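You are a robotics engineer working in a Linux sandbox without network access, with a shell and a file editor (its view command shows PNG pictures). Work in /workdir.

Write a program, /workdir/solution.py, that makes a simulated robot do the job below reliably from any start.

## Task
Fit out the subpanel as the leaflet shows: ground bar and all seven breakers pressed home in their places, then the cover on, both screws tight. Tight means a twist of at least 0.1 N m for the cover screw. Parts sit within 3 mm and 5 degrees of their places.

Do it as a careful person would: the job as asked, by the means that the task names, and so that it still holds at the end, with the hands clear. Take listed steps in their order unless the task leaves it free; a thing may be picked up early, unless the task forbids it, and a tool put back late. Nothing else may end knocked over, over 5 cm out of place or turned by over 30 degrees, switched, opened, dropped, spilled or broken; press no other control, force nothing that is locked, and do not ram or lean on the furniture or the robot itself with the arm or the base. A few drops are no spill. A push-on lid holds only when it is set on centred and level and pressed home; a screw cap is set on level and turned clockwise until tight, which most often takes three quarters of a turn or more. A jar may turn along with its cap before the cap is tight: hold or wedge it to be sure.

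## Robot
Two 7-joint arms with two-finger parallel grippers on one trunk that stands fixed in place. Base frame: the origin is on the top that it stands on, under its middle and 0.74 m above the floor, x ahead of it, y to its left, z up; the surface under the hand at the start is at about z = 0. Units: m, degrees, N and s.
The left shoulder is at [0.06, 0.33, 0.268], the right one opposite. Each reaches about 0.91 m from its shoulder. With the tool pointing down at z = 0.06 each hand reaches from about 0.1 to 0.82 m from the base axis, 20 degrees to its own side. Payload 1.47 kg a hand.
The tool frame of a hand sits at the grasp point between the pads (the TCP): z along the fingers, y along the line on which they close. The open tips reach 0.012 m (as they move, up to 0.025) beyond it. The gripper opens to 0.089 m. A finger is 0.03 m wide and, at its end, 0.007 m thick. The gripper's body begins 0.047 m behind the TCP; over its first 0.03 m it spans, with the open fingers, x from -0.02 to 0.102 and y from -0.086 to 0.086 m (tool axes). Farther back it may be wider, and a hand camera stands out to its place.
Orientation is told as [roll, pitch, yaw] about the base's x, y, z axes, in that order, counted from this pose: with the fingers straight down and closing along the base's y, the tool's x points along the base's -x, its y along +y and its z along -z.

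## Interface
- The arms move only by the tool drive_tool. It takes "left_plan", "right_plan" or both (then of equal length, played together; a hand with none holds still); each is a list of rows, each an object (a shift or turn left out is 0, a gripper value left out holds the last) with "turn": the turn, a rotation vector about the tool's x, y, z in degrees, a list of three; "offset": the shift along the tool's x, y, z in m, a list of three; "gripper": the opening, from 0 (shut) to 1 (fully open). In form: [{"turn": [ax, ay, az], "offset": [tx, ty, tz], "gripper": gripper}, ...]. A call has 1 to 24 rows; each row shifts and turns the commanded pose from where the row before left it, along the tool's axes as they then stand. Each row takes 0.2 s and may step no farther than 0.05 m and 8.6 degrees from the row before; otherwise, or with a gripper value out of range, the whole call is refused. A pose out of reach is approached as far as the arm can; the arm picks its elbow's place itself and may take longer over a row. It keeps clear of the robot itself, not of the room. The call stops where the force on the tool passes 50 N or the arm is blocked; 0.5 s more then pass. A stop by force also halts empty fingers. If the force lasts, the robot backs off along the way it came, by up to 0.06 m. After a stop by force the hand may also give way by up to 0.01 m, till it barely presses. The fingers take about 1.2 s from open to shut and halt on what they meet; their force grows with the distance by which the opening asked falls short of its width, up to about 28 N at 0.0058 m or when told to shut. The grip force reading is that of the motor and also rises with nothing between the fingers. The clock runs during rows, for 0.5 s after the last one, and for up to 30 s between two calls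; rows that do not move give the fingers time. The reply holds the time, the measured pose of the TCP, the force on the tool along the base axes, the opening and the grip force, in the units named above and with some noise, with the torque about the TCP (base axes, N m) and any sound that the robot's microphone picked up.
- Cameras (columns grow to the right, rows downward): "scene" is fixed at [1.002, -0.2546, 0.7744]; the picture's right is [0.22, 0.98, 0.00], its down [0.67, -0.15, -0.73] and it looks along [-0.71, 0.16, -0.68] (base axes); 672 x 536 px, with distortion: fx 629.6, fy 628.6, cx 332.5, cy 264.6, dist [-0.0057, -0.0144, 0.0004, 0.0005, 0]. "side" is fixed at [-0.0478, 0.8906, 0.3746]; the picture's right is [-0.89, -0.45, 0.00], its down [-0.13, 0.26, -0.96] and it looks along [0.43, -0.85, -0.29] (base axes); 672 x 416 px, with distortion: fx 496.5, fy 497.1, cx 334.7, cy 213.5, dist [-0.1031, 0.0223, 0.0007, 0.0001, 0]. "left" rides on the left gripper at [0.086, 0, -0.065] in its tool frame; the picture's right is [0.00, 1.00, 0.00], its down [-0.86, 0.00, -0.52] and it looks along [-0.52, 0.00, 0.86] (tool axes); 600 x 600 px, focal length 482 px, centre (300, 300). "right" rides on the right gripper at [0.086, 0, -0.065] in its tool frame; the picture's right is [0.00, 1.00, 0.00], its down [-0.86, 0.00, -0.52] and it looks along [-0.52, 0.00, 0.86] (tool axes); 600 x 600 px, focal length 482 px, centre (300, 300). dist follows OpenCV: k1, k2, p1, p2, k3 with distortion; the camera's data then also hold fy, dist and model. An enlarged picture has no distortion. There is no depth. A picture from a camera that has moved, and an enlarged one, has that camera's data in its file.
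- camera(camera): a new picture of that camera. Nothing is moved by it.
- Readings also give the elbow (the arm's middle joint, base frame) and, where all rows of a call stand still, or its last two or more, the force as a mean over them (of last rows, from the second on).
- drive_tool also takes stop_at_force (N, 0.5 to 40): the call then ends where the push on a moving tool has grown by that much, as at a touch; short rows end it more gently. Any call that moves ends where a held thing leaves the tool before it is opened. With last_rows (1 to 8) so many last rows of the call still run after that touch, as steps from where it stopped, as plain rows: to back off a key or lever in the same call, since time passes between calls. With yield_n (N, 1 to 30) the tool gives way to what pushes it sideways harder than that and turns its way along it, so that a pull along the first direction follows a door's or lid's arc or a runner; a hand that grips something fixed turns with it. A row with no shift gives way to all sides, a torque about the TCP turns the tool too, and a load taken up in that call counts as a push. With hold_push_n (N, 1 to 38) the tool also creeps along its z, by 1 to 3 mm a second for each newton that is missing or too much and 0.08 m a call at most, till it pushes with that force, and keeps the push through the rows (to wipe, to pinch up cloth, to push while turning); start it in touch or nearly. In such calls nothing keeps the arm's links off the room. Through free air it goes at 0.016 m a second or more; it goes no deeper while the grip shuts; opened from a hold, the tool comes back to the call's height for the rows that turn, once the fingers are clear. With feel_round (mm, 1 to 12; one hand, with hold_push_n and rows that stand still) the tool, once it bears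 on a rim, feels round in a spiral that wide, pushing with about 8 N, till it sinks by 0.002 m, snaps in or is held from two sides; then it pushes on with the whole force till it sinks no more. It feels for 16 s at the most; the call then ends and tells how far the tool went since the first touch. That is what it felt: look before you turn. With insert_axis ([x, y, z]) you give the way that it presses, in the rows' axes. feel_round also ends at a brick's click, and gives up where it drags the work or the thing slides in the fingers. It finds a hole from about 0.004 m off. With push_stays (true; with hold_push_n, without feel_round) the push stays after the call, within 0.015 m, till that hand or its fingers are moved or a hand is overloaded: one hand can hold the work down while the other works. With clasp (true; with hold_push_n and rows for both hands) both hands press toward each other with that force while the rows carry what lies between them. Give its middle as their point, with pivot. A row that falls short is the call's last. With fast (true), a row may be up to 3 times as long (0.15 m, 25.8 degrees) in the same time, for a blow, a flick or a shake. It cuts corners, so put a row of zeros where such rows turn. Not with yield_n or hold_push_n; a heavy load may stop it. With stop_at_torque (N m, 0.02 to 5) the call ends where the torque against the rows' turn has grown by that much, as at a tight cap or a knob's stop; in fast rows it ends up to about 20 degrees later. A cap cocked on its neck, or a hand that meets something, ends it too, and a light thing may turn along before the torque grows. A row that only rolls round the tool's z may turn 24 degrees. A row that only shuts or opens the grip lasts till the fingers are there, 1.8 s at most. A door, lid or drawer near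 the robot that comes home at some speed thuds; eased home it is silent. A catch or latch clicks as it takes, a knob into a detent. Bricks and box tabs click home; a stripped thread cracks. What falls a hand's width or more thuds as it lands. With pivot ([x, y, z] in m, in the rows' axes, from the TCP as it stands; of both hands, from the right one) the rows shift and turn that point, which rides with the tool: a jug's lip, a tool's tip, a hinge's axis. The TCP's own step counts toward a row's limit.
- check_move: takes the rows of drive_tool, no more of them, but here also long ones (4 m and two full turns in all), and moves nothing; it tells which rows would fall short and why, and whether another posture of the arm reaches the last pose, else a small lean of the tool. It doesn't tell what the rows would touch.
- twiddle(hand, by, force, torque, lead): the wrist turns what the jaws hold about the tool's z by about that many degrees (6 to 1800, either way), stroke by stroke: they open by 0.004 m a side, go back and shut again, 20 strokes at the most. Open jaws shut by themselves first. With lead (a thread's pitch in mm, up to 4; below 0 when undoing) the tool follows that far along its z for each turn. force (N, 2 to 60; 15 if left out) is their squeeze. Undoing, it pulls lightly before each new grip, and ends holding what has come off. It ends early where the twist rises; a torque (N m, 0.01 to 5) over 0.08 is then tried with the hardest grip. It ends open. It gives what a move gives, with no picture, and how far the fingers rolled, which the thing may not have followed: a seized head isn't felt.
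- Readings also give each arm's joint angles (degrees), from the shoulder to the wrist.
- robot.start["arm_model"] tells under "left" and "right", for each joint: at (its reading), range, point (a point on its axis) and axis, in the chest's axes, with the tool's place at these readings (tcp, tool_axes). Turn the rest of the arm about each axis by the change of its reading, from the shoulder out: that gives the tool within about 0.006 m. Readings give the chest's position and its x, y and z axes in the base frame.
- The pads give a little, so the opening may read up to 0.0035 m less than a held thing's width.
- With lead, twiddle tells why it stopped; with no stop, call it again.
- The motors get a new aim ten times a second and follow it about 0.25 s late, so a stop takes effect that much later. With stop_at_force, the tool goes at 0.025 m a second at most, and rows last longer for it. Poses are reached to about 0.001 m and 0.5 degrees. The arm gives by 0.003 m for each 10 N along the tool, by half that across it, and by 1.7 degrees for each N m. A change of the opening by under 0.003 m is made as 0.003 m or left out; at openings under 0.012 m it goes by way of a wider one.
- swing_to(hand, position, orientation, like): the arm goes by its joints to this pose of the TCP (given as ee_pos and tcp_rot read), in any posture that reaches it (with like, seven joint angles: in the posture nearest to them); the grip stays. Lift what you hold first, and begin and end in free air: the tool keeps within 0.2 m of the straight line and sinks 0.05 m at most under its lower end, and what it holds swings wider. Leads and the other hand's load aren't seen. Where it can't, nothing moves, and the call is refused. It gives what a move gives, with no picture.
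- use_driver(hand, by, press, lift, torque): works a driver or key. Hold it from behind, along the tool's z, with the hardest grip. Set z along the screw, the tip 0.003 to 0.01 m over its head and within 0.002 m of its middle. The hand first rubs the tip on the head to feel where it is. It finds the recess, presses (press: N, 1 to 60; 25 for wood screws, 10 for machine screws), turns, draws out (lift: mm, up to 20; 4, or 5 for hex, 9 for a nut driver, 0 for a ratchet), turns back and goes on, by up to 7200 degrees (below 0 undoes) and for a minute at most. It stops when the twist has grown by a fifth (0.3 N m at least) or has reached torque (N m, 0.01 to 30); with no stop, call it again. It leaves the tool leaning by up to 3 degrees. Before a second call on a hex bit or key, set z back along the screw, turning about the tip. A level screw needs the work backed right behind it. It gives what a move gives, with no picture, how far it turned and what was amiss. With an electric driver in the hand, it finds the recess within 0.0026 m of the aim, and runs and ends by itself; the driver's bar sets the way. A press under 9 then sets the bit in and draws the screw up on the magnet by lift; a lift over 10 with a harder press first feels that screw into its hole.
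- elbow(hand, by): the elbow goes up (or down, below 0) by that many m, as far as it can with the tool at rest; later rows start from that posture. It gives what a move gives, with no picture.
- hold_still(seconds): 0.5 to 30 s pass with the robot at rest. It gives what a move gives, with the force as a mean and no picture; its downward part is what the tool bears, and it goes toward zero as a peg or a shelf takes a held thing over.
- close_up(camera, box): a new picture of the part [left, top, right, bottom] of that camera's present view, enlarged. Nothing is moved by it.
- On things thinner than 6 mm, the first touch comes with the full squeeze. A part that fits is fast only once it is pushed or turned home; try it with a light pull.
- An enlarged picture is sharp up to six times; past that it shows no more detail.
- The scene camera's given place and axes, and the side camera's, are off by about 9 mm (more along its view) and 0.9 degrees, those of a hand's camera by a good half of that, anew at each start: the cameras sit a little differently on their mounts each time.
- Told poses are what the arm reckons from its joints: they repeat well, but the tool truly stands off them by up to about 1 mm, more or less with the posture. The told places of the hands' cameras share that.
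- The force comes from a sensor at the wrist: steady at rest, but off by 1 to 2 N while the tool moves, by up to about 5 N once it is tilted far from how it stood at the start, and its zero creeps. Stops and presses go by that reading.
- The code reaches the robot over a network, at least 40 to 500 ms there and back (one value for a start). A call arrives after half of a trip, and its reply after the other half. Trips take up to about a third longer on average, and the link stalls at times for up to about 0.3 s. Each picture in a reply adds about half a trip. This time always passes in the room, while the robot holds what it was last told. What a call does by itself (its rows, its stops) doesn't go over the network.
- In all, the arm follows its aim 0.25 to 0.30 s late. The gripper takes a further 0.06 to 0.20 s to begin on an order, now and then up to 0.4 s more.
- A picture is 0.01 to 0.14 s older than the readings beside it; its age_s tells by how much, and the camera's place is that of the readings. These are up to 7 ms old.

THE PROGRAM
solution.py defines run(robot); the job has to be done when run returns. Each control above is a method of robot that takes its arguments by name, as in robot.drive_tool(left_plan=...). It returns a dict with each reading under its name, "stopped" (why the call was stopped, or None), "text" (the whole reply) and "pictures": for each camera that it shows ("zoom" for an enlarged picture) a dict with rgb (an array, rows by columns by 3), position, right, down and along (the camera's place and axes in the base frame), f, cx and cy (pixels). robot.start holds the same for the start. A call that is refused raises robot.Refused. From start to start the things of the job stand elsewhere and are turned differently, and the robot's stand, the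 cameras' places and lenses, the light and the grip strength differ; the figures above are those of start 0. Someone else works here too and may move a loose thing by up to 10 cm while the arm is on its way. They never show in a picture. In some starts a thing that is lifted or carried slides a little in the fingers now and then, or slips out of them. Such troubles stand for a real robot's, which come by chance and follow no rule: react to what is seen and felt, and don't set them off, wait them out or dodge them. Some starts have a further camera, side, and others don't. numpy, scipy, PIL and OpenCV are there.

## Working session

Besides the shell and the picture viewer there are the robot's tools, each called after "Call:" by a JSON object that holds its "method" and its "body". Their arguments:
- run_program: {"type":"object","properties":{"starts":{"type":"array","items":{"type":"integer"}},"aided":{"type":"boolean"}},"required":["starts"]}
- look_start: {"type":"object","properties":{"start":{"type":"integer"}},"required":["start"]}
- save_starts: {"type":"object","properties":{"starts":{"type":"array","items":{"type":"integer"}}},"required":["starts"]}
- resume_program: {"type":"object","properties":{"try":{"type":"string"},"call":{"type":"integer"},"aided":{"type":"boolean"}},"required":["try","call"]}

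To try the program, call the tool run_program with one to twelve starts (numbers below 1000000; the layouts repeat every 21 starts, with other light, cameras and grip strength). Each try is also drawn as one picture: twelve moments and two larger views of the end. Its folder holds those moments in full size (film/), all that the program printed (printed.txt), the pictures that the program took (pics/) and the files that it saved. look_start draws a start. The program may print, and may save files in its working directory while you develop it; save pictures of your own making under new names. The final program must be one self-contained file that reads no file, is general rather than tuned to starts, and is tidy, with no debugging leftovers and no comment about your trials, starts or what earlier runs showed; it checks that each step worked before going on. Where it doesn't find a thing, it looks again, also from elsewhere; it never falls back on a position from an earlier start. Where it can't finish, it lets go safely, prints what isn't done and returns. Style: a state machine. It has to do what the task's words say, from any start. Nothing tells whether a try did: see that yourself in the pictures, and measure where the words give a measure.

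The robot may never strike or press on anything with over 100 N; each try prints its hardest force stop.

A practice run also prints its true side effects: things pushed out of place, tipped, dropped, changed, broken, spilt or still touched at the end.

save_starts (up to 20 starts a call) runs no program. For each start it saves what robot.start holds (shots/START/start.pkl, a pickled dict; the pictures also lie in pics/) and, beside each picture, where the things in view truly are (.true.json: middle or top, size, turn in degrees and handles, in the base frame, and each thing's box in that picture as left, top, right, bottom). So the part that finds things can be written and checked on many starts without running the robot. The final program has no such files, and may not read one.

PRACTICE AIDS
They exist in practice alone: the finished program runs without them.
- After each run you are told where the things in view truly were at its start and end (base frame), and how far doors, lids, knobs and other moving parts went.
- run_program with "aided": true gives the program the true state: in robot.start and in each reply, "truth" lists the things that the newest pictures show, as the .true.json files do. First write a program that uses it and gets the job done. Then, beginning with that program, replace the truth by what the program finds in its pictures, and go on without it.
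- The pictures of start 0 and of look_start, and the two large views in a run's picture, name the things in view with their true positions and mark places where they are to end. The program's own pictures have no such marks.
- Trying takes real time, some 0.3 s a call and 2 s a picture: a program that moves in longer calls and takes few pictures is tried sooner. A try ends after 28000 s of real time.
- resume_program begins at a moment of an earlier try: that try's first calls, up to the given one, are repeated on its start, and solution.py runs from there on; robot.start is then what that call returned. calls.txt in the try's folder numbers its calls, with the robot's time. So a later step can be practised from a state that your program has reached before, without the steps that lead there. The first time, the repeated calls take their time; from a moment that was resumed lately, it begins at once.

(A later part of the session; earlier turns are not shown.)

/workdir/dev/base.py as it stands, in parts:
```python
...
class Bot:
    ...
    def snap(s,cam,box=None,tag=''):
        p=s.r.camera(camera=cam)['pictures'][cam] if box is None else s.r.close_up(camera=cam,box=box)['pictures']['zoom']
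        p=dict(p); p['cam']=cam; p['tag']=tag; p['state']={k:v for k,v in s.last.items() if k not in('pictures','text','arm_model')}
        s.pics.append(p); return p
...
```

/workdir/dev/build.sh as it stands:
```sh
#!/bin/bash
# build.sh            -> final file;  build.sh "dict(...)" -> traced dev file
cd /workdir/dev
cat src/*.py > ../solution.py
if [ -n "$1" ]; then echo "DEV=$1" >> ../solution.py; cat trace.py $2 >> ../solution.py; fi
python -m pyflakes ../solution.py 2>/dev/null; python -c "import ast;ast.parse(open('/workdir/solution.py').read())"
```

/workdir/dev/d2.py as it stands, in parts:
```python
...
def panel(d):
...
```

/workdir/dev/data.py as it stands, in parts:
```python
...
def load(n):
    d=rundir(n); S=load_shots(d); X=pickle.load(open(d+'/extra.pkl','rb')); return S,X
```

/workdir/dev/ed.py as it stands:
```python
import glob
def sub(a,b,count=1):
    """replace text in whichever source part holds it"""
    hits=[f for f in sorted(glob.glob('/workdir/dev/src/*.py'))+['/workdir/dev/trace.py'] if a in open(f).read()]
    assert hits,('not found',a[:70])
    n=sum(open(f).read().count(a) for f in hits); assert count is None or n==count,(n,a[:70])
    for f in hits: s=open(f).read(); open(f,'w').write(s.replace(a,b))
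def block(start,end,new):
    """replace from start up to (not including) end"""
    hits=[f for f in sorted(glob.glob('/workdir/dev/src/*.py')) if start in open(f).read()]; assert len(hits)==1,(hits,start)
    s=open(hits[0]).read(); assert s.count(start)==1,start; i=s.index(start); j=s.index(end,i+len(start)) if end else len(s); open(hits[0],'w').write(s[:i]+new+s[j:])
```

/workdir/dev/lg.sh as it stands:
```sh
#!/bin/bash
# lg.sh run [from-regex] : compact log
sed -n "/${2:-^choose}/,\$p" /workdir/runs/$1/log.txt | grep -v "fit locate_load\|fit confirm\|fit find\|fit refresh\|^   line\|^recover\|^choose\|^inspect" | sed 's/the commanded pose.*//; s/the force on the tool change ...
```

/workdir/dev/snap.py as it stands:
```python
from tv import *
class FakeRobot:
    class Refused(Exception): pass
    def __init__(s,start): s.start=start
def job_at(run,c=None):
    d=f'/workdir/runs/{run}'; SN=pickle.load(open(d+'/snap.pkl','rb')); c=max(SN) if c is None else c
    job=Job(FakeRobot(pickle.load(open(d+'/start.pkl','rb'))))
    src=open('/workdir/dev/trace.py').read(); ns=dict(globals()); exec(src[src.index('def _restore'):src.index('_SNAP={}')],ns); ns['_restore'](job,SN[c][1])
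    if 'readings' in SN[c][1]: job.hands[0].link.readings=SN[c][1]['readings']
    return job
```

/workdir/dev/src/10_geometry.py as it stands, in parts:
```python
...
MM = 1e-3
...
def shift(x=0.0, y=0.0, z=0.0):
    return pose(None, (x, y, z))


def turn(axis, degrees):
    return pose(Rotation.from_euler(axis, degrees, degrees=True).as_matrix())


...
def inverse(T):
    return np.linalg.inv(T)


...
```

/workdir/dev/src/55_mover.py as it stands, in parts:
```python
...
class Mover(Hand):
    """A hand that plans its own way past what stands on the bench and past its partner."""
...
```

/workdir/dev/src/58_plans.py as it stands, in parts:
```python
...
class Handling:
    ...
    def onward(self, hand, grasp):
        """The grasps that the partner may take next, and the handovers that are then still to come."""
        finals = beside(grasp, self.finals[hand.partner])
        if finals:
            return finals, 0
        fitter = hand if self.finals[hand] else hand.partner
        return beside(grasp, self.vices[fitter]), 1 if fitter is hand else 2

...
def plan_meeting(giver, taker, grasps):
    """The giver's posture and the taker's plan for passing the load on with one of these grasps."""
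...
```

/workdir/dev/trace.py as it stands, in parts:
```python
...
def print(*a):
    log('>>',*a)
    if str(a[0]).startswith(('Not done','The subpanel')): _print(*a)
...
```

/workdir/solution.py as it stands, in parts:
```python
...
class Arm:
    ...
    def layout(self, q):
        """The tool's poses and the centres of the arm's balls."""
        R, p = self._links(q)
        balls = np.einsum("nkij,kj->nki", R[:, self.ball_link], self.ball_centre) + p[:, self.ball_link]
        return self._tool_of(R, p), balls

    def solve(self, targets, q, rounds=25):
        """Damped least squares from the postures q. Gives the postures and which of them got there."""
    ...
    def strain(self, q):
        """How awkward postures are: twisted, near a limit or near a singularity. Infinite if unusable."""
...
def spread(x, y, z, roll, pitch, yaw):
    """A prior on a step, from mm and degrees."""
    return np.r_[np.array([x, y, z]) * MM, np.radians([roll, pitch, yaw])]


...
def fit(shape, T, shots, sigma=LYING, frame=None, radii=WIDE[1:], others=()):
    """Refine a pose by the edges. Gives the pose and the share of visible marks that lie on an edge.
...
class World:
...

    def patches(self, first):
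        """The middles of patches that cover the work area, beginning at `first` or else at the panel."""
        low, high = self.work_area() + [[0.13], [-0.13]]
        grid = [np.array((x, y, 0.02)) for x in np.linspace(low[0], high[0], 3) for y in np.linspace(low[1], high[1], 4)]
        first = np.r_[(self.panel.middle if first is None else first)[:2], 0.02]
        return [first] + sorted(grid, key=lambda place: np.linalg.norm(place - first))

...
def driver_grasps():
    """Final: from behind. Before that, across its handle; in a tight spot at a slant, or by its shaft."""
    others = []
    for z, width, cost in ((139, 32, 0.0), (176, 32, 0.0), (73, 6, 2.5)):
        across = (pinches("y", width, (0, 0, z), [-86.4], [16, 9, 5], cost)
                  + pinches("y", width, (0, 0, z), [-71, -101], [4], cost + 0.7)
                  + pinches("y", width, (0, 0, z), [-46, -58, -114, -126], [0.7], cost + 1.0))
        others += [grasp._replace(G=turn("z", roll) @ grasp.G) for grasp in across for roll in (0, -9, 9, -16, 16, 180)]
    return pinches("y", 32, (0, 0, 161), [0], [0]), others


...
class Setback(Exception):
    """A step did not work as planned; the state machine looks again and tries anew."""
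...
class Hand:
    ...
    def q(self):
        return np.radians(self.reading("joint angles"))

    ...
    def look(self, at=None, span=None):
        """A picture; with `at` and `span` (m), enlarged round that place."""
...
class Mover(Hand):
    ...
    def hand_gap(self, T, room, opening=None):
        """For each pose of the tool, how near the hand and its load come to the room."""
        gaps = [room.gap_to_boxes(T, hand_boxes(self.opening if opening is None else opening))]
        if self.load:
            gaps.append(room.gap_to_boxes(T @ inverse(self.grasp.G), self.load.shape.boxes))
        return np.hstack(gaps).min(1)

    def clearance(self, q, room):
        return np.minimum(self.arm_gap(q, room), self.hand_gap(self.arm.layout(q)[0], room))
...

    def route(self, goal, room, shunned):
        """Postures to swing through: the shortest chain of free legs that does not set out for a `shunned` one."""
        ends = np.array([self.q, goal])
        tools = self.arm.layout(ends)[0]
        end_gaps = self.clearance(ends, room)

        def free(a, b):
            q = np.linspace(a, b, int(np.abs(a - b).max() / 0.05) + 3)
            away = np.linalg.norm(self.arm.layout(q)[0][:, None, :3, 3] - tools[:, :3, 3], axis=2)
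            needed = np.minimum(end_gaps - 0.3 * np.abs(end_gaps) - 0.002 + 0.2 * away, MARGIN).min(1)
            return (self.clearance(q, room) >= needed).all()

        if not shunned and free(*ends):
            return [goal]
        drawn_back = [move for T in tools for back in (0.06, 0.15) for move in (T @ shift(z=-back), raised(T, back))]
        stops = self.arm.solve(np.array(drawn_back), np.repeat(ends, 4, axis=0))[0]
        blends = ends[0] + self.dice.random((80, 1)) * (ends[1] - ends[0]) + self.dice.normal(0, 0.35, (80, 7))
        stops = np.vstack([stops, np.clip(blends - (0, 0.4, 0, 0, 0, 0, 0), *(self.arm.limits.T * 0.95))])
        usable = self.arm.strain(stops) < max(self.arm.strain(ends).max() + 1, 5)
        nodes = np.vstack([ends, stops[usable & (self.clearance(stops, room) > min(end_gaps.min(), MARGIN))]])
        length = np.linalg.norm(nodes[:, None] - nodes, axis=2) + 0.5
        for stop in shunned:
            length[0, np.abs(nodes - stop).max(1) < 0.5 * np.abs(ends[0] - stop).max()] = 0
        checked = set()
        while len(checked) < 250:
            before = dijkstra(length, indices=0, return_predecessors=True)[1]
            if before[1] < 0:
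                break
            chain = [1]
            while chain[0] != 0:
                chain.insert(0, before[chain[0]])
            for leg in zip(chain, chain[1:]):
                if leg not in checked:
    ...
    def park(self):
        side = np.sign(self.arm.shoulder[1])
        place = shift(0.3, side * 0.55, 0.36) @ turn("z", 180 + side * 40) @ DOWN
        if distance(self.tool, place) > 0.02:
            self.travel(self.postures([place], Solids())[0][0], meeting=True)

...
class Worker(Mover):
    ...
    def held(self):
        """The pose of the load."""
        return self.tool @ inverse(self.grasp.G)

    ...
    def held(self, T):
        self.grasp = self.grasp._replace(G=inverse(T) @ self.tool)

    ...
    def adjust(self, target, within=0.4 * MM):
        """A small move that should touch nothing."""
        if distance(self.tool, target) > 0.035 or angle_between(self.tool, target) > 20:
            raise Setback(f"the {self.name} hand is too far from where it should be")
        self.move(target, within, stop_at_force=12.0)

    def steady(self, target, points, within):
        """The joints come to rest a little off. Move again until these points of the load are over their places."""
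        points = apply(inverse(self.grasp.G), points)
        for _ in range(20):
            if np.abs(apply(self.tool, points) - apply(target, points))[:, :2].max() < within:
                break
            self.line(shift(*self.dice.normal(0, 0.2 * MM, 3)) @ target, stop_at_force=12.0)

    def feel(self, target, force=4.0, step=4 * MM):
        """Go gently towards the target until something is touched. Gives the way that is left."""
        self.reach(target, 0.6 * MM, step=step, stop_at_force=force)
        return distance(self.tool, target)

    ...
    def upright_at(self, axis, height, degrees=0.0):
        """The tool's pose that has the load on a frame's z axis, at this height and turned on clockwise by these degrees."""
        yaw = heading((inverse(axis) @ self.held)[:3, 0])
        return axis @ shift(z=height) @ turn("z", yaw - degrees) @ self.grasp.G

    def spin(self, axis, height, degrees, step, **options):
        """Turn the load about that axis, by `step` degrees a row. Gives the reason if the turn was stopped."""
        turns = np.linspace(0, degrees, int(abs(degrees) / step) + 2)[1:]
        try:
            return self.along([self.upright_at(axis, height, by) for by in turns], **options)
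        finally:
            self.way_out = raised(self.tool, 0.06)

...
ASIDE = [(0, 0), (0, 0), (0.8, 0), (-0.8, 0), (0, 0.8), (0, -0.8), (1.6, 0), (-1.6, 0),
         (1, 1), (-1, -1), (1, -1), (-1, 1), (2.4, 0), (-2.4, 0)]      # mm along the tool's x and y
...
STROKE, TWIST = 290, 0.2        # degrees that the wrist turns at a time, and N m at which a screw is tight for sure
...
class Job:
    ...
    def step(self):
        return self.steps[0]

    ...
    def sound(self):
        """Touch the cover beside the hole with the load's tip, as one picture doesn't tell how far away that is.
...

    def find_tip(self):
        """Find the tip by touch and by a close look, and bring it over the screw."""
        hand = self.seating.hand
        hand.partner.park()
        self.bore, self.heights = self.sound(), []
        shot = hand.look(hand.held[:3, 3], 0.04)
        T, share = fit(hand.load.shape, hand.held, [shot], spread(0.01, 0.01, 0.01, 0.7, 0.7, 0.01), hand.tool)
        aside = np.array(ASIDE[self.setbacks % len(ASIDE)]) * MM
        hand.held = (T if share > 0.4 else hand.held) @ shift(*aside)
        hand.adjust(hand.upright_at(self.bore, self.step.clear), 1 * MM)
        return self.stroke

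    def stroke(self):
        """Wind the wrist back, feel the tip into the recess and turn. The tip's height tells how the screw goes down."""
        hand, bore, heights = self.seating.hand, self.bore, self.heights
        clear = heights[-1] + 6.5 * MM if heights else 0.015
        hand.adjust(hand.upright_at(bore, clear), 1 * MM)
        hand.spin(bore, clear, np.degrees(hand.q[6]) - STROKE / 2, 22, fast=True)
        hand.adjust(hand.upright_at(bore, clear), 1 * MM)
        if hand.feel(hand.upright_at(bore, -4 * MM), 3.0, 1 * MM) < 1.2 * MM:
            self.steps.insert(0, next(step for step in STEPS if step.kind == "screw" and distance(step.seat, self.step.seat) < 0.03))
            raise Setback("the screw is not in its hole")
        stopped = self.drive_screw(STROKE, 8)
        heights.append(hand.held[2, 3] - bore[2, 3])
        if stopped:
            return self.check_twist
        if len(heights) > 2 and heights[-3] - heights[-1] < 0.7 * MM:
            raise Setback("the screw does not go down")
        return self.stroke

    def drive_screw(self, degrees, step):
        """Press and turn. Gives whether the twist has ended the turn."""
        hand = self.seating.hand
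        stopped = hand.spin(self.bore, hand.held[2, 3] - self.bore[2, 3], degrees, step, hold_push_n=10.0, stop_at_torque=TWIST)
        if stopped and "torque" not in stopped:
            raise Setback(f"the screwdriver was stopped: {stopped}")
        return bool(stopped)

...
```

```bash
cd /workdir/dev; grep -n "^def apply" -A6 src/10_geometry.py; cat > e17.py <<'EOF'
from ed import *
sub('''    def patches(self, first):''','''    def hazard(self, places):
        """From 0 to 1: how likely a thing that slips at these places is to bounce off the bench or into the neighbouring work."""
        inland = ((0.39, 0.55) - np.abs(places[..., :2] - self.panel.T[:2, 3] + (0, 0.05))).min(-1)
        return np.exp(-(np.maximum(inland, 0) / (0.03 + 0.4 * places[..., 2])) ** 2)

    def patches(self, first):''')
sub('''        """Postures to swing through: the shortest chain of free legs that does not set out for a `shunned` one."""
''','''        """Postures to swing through: the shortest chain of free legs that does not set out for a `shunned` one.

        A load is kept low and away from the bench's edges.
        """
''')
sub('''        if not shunned and free(*ends):
''','''        if not shunned and self.exposure(ends)[0, 1] < 0.03 and free(*ends):
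''')
sub('''        usable = self.arm.strain(stops) <''','''        if self.load:
            drawn_in = self.arm.layout(stops)[0]
            drawn_in[:, :3, 3] = np.clip(drawn_in[:, :3, 3], *self.world.panel.T[:3, 3] + [(-0.12, -0.35, 0.16), (0.06, 0.27, 0.27)])
            stops = np.vstack([stops[:48], self.arm.solve(drawn_in, stops)[0]])
        usable = self.arm.strain(stops) <''')
sub('''        length = np.linalg.norm(nodes[:, None] - nodes, axis=2) + 0.5
''','''        length = np.linalg.norm(nodes[:, None] - nodes, axis=2) * (1 + 15 * self.exposure(nodes)) + 0.5
''')
sub("while len(checked) < 250:","while len(checked) < 400:")
sub('''    def route(self, goal, room, shunned):''','''    def exposure(self, nodes):
        """For the leg between any two of these postures, the load's mean hazard."""
        total = np.zeros((len(nodes), len(nodes)))
        for share in (0.1, 0.3, 0.5) if self.load else ():
            tools = self.arm.layout((nodes[:, None] * (1 - share) + nodes * share).reshape(-1, 7))[0]
            places = (tools @ inverse(self.grasp.G) @ shift(*self.load.shape.middle))[:, :3, 3]
            total += self.world.hazard(places).reshape(total.shape)
        return (total + total.T) / 6

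    def route(self, goal, room, shunned):''')
sub("((139, 32, 0.0), (176, 32, 0.0), (73, 6, 2.5))","((139, 32, 0.0), (176, 32, 0.0), (188, 32, 1.0), (73, 6, 2.5), (55, 6, 4.0))")
block('''    def find_tip(self):''','''        if hand.feel(hand.upright_at(bore, -4 * MM)''','''    def find_tip(self):
        """Find the tip's height by touch, and bring it over the screw."""
        hand = self.seating.hand
        hand.partner.park()
        self.bore, self.heights = self.sound(), []
        hand.adjust(hand.upright_at(self.bore, self.step.clear), 1 * MM)
        return self.stroke

    def wind_back(self):
        """Lift the tip and wind the wrist back. The handle gives in the fingers, so the tip is sighted anew."""
        hand, bore = self.seating.hand, self.bore
        clear = self.heights[-1] + 6.5 * MM if self.heights else 0.015
        hand.adjust(hand.upright_at(bore, clear + 0.017), 2 * MM)
        hand.spin(bore, clear + 0.017, -hand.arm.handed * np.degrees(hand.q[6]) - STROKE / 2, 22, fast=True)
        shot = hand.look(hand.held[:3, 3], 0.04)
        T, share = fit(hand.load.shape, hand.held, [shot], spread(0.01, 0.01, 0.01, 0.7, 0.7, 0.01), hand.tool)
        hand.held = T if share > 0.6 else hand.held
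        return clear

    def stroke(self):
        """Feel the tip into the recess and turn. The tip's height tells how the screw goes down."""
        hand, bore, heights = self.seating.hand, self.bore, self.heights
''')
EOF
python - <<'EOF'
s=open('e17.py').read()
i=s.index("block('''    def find_tip")
s=s[:i]+'''block("""    def find_tip(self):""","""        if hand.feel(hand.upright_at(bore, -4 * MM)""",\'\'\'    def find_tip(self):
        """Find the tip's height by touch, and bring it over the screw."""
        hand = self.seating.hand
        hand.partner.park()
        self.bore, self.heights = self.sound(), []
        hand.adjust(hand.upright_at(self.bore, self.step.clear), 1 * MM)
        return self.wind_back

    def wind_back(self):
        """Lift the tip, wind the wrist back and aim anew: the handle gives a little in the fingers at each stroke."""
        hand, bore = self.seating.hand, self.bore
        low = self.heights[-1] + 6.5 * MM if self.heights else 0.014
        high = low + 0.018      # from here the camera sees the tip against the plain cover
        hand.adjust(hand.upright_at(bore, high), 2 * MM)
        hand.spin(bore, high, -hand.arm.handed * np.degrees(hand.q[6]) - STROKE / 2, 22, fast=True)
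        shot = hand.look(hand.held[:3, 3], 0.04)
        T, share = fit(hand.load.shape, hand.held, [shot], spread(0.01, 0.01, 0.01, 0.7, 0.7, 0.01), hand.tool)
        hand.held = (T if share > 0.6 else hand.held) @ shift(*np.array(ASIDE[self.setbacks // 2]) * MM)
        hand.adjust(hand.upright_at(bore, low), 1 * MM)
        hand.steady(hand.upright_at(bore, low), np.zeros((1, 3)), 0.6 * MM)
        return self.stroke

    def stroke(self):
        """Feel the tip into the recess and turn. The tip's height tells how the screw goes down."""
        hand, bore, heights = self.seating.hand, self.bore, self.heights
\'\'\')
sub("""            raise Setback("the screw does not go down")
        return self.stroke""","""            raise Setback("the screw does not go down")
        return self.wind_back""")
sub("""        if not self.drive_screw(20, 2):
            return self.stroke""","""        if not self.drive_screw(20, 2):
            return self.wind_back""")
sub("find_tip -> stroke ... -> check_twist","find_tip -> wind_back -> stroke ... -> check_twist")
sub("find_tip stroke check_twist","find_tip wind_back stroke check_twist")
sub("""        if DEV.get('stop') and""","""        __import__('ctypes').CDLL('libc.so.6').malloc_trim(0)
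        if DEV.get('stop') and""")
'''
open('e17.py','w').write(s)
EOF
cp ../solution.py /tmp/old_solution.py; python e17.py && ./build.sh; head -12 lib.py | cut -c1-160
```

```text
43:def apply(T, points):
44-    return np.asarray(points) @ T[:3, :3].T + T[:3, 3]
45-
46-
47-def raised(T, height):
48-    return shift(z=height) @ T
49-
"""dev loader: execs the source parts into one namespace"""
import glob,os,sys,pickle
sys.path.insert(0,'/workdir/dev')
for _f in sorted(glob.glob('/workdir/dev/src/*.py')):
    exec(compile(open(_f).read(),_f,'exec'))
from mont import mont
LEAFLET_LEAN=29.8
np.set_printoptions(suppress=True,linewidth=200,precision=2)
class FakeHand:
    def __init__(s,name): s.name=name; s.mount=CAMERA_MOUNT.copy()
def overlay(shot,items,scale=1.5,gamma=0.8,crop=None):
    im=cv2.resize((255*(shot.rgb[:,:,::-1]/255.)**gamma).astype(np.uint8),None,fx=scale,fy=scale,interpolation=cv2.INTER_CUBIC)
```

```bash
cd /workdir/dev; cat > y7.py <<'EOF'
from snap import *
import time
rows=[]
for n in (73,65,79,68,76):
    run=f'041_start{n}'; SN=pickle.load(open(f'/workdir/runs/{run}/snap.pkl','rb')); ks=sorted(SN)
    for a,b in zip(ks,ks[1:]):
        if SN[a][0] not in('regrip','carry') or b-a<3: continue
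        job=job_at(run,a); h=job.holder
        if not h: continue
        if n==73:
            g,_=job.handling.onward(h,h.grasp); goal=plan_meeting(h,h.partner,g)[0]
        elif SN[b][0] in('recover','search'): continue
        else: goal=np.radians(SN[b][1]['readings'][h.name+'_joint angles'])
        room=h.room(); out=[]
        for new in (0,1):
            if not new: h.exposure=lambda nodes:np.zeros((len(nodes),)*2)
            else: del h.exposure
            t=time.time(); ch=h.route(goal,room,[]); t=time.time()-t
            if not ch: out+=[np.nan]*5; continue
            q=np.array([h.q]+ch); E=h.exposure(q) if new else Mover.exposure(h,q); L=np.linalg.norm(np.diff(q,axis=0),axis=1)
            z=max(h.arm.layout(np.linspace(x,y,9))[0][:,2,3].max() for x,y in zip(q,q[1:]))
            out+=[len(ch),L.sum(),(L*np.diag(E,1)).sum(),z,t]
        rows.append(out)
        if out[2]>.5 or np.isnan(out).any(): print(n,a,SN[a][0],h.load.kind,np.round(out,2))
rows=np.array(rows); print(len(rows),np.nanmean(rows,0).round(2),np.nanmax(rows,0).round(2))
EOF
time python y7.py
```

```text
73 116 regrip red [2.   2.44 0.56 0.45 0.18 3.   2.74 0.   0.27 0.42]
79 66 regrip bar [2.   2.53 1.16 0.52 0.12 2.   2.74 0.01 0.28 0.12]
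134 [1.63 2.23 0.03 0.25 0.05 1.65 2.27 0.   0.24 0.11] [2.   5.12 1.16 0.55 0.22 3.   5.22 0.06 0.35 0.62]
real	1m45.539s
user	1m44.996s
sys	0m0.676s
```

```bash
cd /workdir; dev/lg.sh 041_start63 "Done: cover" | sed '/Done: near screw in/q' | grep -v "fit polish\|^   feel\|panel_in\|stop_at_force': [23]" | cut -c1-140 | awk '/NONE/{n++; if(n%3!=1) next} {print}' | head -50; echo; dev/lg.sh 041_start82 "^seat_bar" | sed '/Done: ground/q' | cut -c1-140 | head -24; echo;  dev/lg.sh 041_start64 "^pick" | head -8 | cut -c1-140
```

```text
>> Done: cover on the box.
examine call 542 t 1046
   polish screw pics[544, 549, 554] ok [0.49, 0.62, 3.0] at [475.6  36.1   4.2] tilt 81
pick call 555 t 1072
   polish screw pics[561] ok [0.6, 0.75, 1.0] at [475.2  35.5   4.2] tilt 81
   close_on left screw 24.0/24.0 at [473.3  34.8  30.3] lean 15 G [-24.7   2.   15.7] r[ 98.4  -2.2 104.8] F[0.  1.1 1.9]
regrip call 566 t 1101
   locate_load left by left d[0. 0. 0.] a0.0 trust 0.0
set_down call 567 t 1101
examine call 574 t 1117
   polish screw pics[577, 579, 584] ok [0.5, 0.56, 3.0] at [410.3 200.6   4.5] tilt 79
pick call 585 t 1136
   polish screw pics[591] ok [0.62, 0.59, 1.0] at [410.6 200.3   4.3] tilt 81
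   close_on left screw 10.4/10.5 at [393.1 211.3  26.8] lean 0 G [-18.6   0.   35.5] r[180.   81.3 180. ] F[-0.6  0.4  0.4]
regrip call 596 t 1164
   locate_load left by left d[0.3 0.3 0.3] a0.0 trust 0.0
   locate_load left by left d[ 0.  -0.2  0. ] a0.0 trust 0.0
   locate_load left by right d[ 0. -0. -0.] a0.0 trust 0.0
   close_on right screw 4.8/5.2 at [451.9 157.5 157.3] lean 65 G [  0.    0.  -14.7] r[0. 0. 0.] F[-1.2 -0.9 -0.5]
regrip call 609 t 1189
   locate_load right by right d[0. 0. 0.] a0.0 trust 0.0
   [613] swing_to right {} ['heard: thud', 'stopped (right hand): the held thing left the tool; 
>> Setback: the right arm was stopped on its way: stopped (right hand): the held thing left the tool; 
search call 613 t 1198
   polish screw pics[618, 622, 624] ok [0.98, 0.39, 2.98] at [262.2 106.3   7.8] tilt 71
examine call 624 t 1226
   polish screw pics[626, 628, 632] ok [0.49, 0.48, 3.0] at [262.2 106.6   7.8] tilt 75
pick call 633 t 1248
   polish screw pics[639] ok [0.42, 0.66, 1.0] at [260.3 108.5   7.8] tilt 75
   [641]  right {'stop_at_force': 4.0} ["stopped in row 16 (right hand): force; 
>> Setback: something is in the way of the right hand.
examine call 642 t 1278
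   polish screw pics[645, 647, 651] ok [0.45, 0.46, 3.0] at [262.3 106.3   7.4] tilt 73
pick call 652 t 1297
   polish screw pics[658] NONE [0.3, 0.66, 1.0] at [260.2 108.1   7.4] tilt 73
>> Setback: the screw does not lie as it did.
examine call 658 t 1317
   polish screw pics[661, 663, 667] NONE [0.41, 0.26, 3.0] at [262.  103.3  13. ] tilt 61
>> Setback: the screw is not where it was seen.
search call 667 t 1341
   polish screw pics[669, 673, 676] ok [0.7, 0.43, 2.96] at [261.5 107.8   9.4] tilt 67
examine call 676 t 1385
   polish screw pics[678, 680, 684] NONE [0.21, 0.45, 0.47] at [257.7  71.1  77.2] tilt 42
>> Setback: the screw is not where it was seen.
search call 684 t 1424
   polish screw pics[686, 688, 692] NONE [0.07, 0.28, 2.96] at [280.1  64.   68.3] tilt 164
   polish screw pics[694, 696, 700] NONE [0.12, 0.31, 2.96] at [280.3  68.9  67.1] tilt 139
   REFUSED 708 swing_to {'hand': 'right', 'position': [0.09, 0.117, 0.253], 'orientation': [0.0, 16.05, -90.0], 'like': [85.564, -16.048, 0.
   [709] check_move right {} ['right hand would fall short: row 16 (row 16: the arm would meet the other arm; short by 0.017 m and 2.0 degre
   REFUSED 710 swing_to {'hand': 'right', 'position': [0.09, 0.117, 0.253], 'orientation': [0.0, 16.05, -90.0], 'like': [85.564, -16.048, 0.

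seat_bar call 79 t 186
   locate_load right by right d[ 0.2 -0.1 -0.3] a0.2 trust 1.0
   fit panel_in panel pic80 share 1.00 d[ 0.8 -0.  -0.4] a0.1
   [83]  right {'stop_at_force': 5.0} ["stopped in row 2 (right hand): force; 
   feel right left [0.3 0.1 0.1] a0.5 F[ 0.1  0.5 -0.4]
   locate_load right by right d[-0.1 -0.3 -2.4] a0.3 trust 1.0
   fit panel_in panel pic84 share 1.00 d[ 0.6 -0.  -0.4] a0.1
check call 86 t 196
   fit panel_in panel pic90 share 0.90 d[0.1 0.1 0.4] a0.1
   fit check bar pic90 share 0.54 d[-0.3 -0.3  2.8] a1.1
>> Setback: the pictures don't show the ground bar on its holder.
examine call 90 t 202
   fit polish bar pic95 share 0.95 d[-0.4  0.4 -0.4] a3.0
   polish bar pics[95, 100, 105] ok [0.52, 0.93, 3.0] at [286.6 138.8  42.7] tilt 5
pick call 106 t 234
   fit pick bar pic111 share 1.00 d[0.5 0.2 0. ] a0.3
   feel right left [-0.3 -0.2  0.1] a0.2 F[0.1 0.4 0.1]
   close_on right bar 12.0/12.0 at [292.1 196.3  75.9] lean 4 G [ 0.  59.  37.4] r[180.    1.1  90. ] F[0.1 0.3 0.2]
regrip call 115 t 265
   locate_load right by right d[-0.7  0.1  0.1] a0.6 trust 1.0
   locate_load right by right d[-0.   0.2  0.9] a0.8 trust 1.0
   locate_load right by left d[0.1 0.4 1.6] a0.9 trust 1.0
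   feel left left [0.3 0.3 0.3] a0.4 F[-0.4  0.5  0.8]
   close_on left bar 16.0/16.0 at [421.2 -69.9 183. ] lean 67 G [-20.8 -38.    8. ] r[90.  0. 90.] F[-0.4  0.7  0.9]

pick call 48 t 112
   fit pick bar pic51 share 0.85 d[-0.4 -0.3 -0. ] a0.6
   feel left left [ 0.7 -0.2  0.1] a0.5 F[ 0.1 -0.2  0.1]
>> Setback: the left hand has missed the ground bar and closed to 4 mm.
examine call 57 t 126
   fit polish bar pic60 share 0.91 d[ 2.2  0.1 -2. ] a19.4
   polish bar pics[60, 62, 64] ok [0.23, 0.88, 2.77] at [457.5 442.4   8.1] tilt 23
pick call 65 t 137
```

```bash
cd /workdir; ls dev dev/src; wc -l dev/src/*.py; cat dev/build.sh
```

```text
dev:
__pycache__
b1.py
b2.py
b3.py
b4.py
ba.py
base.py
build.sh
c1.py
cr.py
d1.py
d2.py
d3.py
d4.py
d5.py
d6.py
data.py
dims.py
dr.pkl
e1.py
e10.py
e11.py
e12.py
e13.py
e14.py
e15.py
e16.py
e17.py
e2.py
e3.py
e4.py
e5.py
e6.py
e7.py
e8.py
e9.py
ed.py
exp.py
fake.py
g1.py
g2.py
g3.py
g4.py
h1.py
h2.py
h3.py
lg.sh
lib.py
mont.py
mv.py
s1.py
s2.py
s3.py
s4.py
s5.py
s6.py
s7.py
s8.py
s9.py
sd.py
show.py
snap.py
src
src_bak_ctx10
src_bak_ctx7
src_bak_run029
src_bak_run039
src_bak_run041
st.py
state3.pkl
t_bar_cover.py
t_collect.py
t_finger.py
t_reach.py
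t_screw_hand.py
t_track.py
tp.pkl
trace.py
tri.py
tv.py
v1.py
v10.py
v11.py
v2.py
v3.py
v4.py
v5.py
v6.py
v7.py
v8.py
v9.py
w1.py
w10.py
w11.py
w2.py
w3.py
w4.py
w5.py
w6.py
w7.py
w8.py
w9.py
x1.py
x2.py
x3.py
xs.py
y1.py
y2.py
y3.py
y4.py
y5.py
y6.py
y7.py

dev/src:
10_geometry.py
20_shapes.py
30_arm.py
40_shot.py
41_thing.py
42_search.py
43_hunt.py
45_world.py
48_grasps.py
50_hand.py
55_mover.py
56_worker.py
58_plans.py
59_survey.py
60_job.py
   157 dev/src/10_geometry.py
   316 dev/src/20_shapes.py
   117 dev/src/30_arm.py
   220 dev/src/40_shot.py
    32 dev/src/41_thing.py
   211 dev/src/42_search.py
   270 dev/src/43_hunt.py
    74 dev/src/45_world.py
   165 dev/src/48_grasps.py
   118 dev/src/50_hand.py
   190 dev/src/55_mover.py
   148 dev/src/56_worker.py
   151 dev/src/58_plans.py
    82 dev/src/59_survey.py
   645 dev/src/60_job.py
  2896 total
#!/bin/bash
# build.sh            -> final file;  build.sh "dict(...)" -> traced dev file
cd /workdir/dev
cat src/*.py > ../solution.py
if [ -n "$1" ]; then echo "DEV=$1" >> ../solution.py; cat trace.py $2 >> ../solution.py; fi
python -m pyflakes ../solution.py 2>/dev/null; python -c "import ast;ast.parse(open('/workdir/solution.py').read())"
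```

```bash
cd /workdir/dev && ./build.sh "dict(setbacks=9)" && wc -l ../solution.py && free -m
```

```text
3043 ../solution.py
               total        used        free      shared  buff/cache   available
Mem:            3984         350        3325          13         540        3634
Swap:              0           0           0
```

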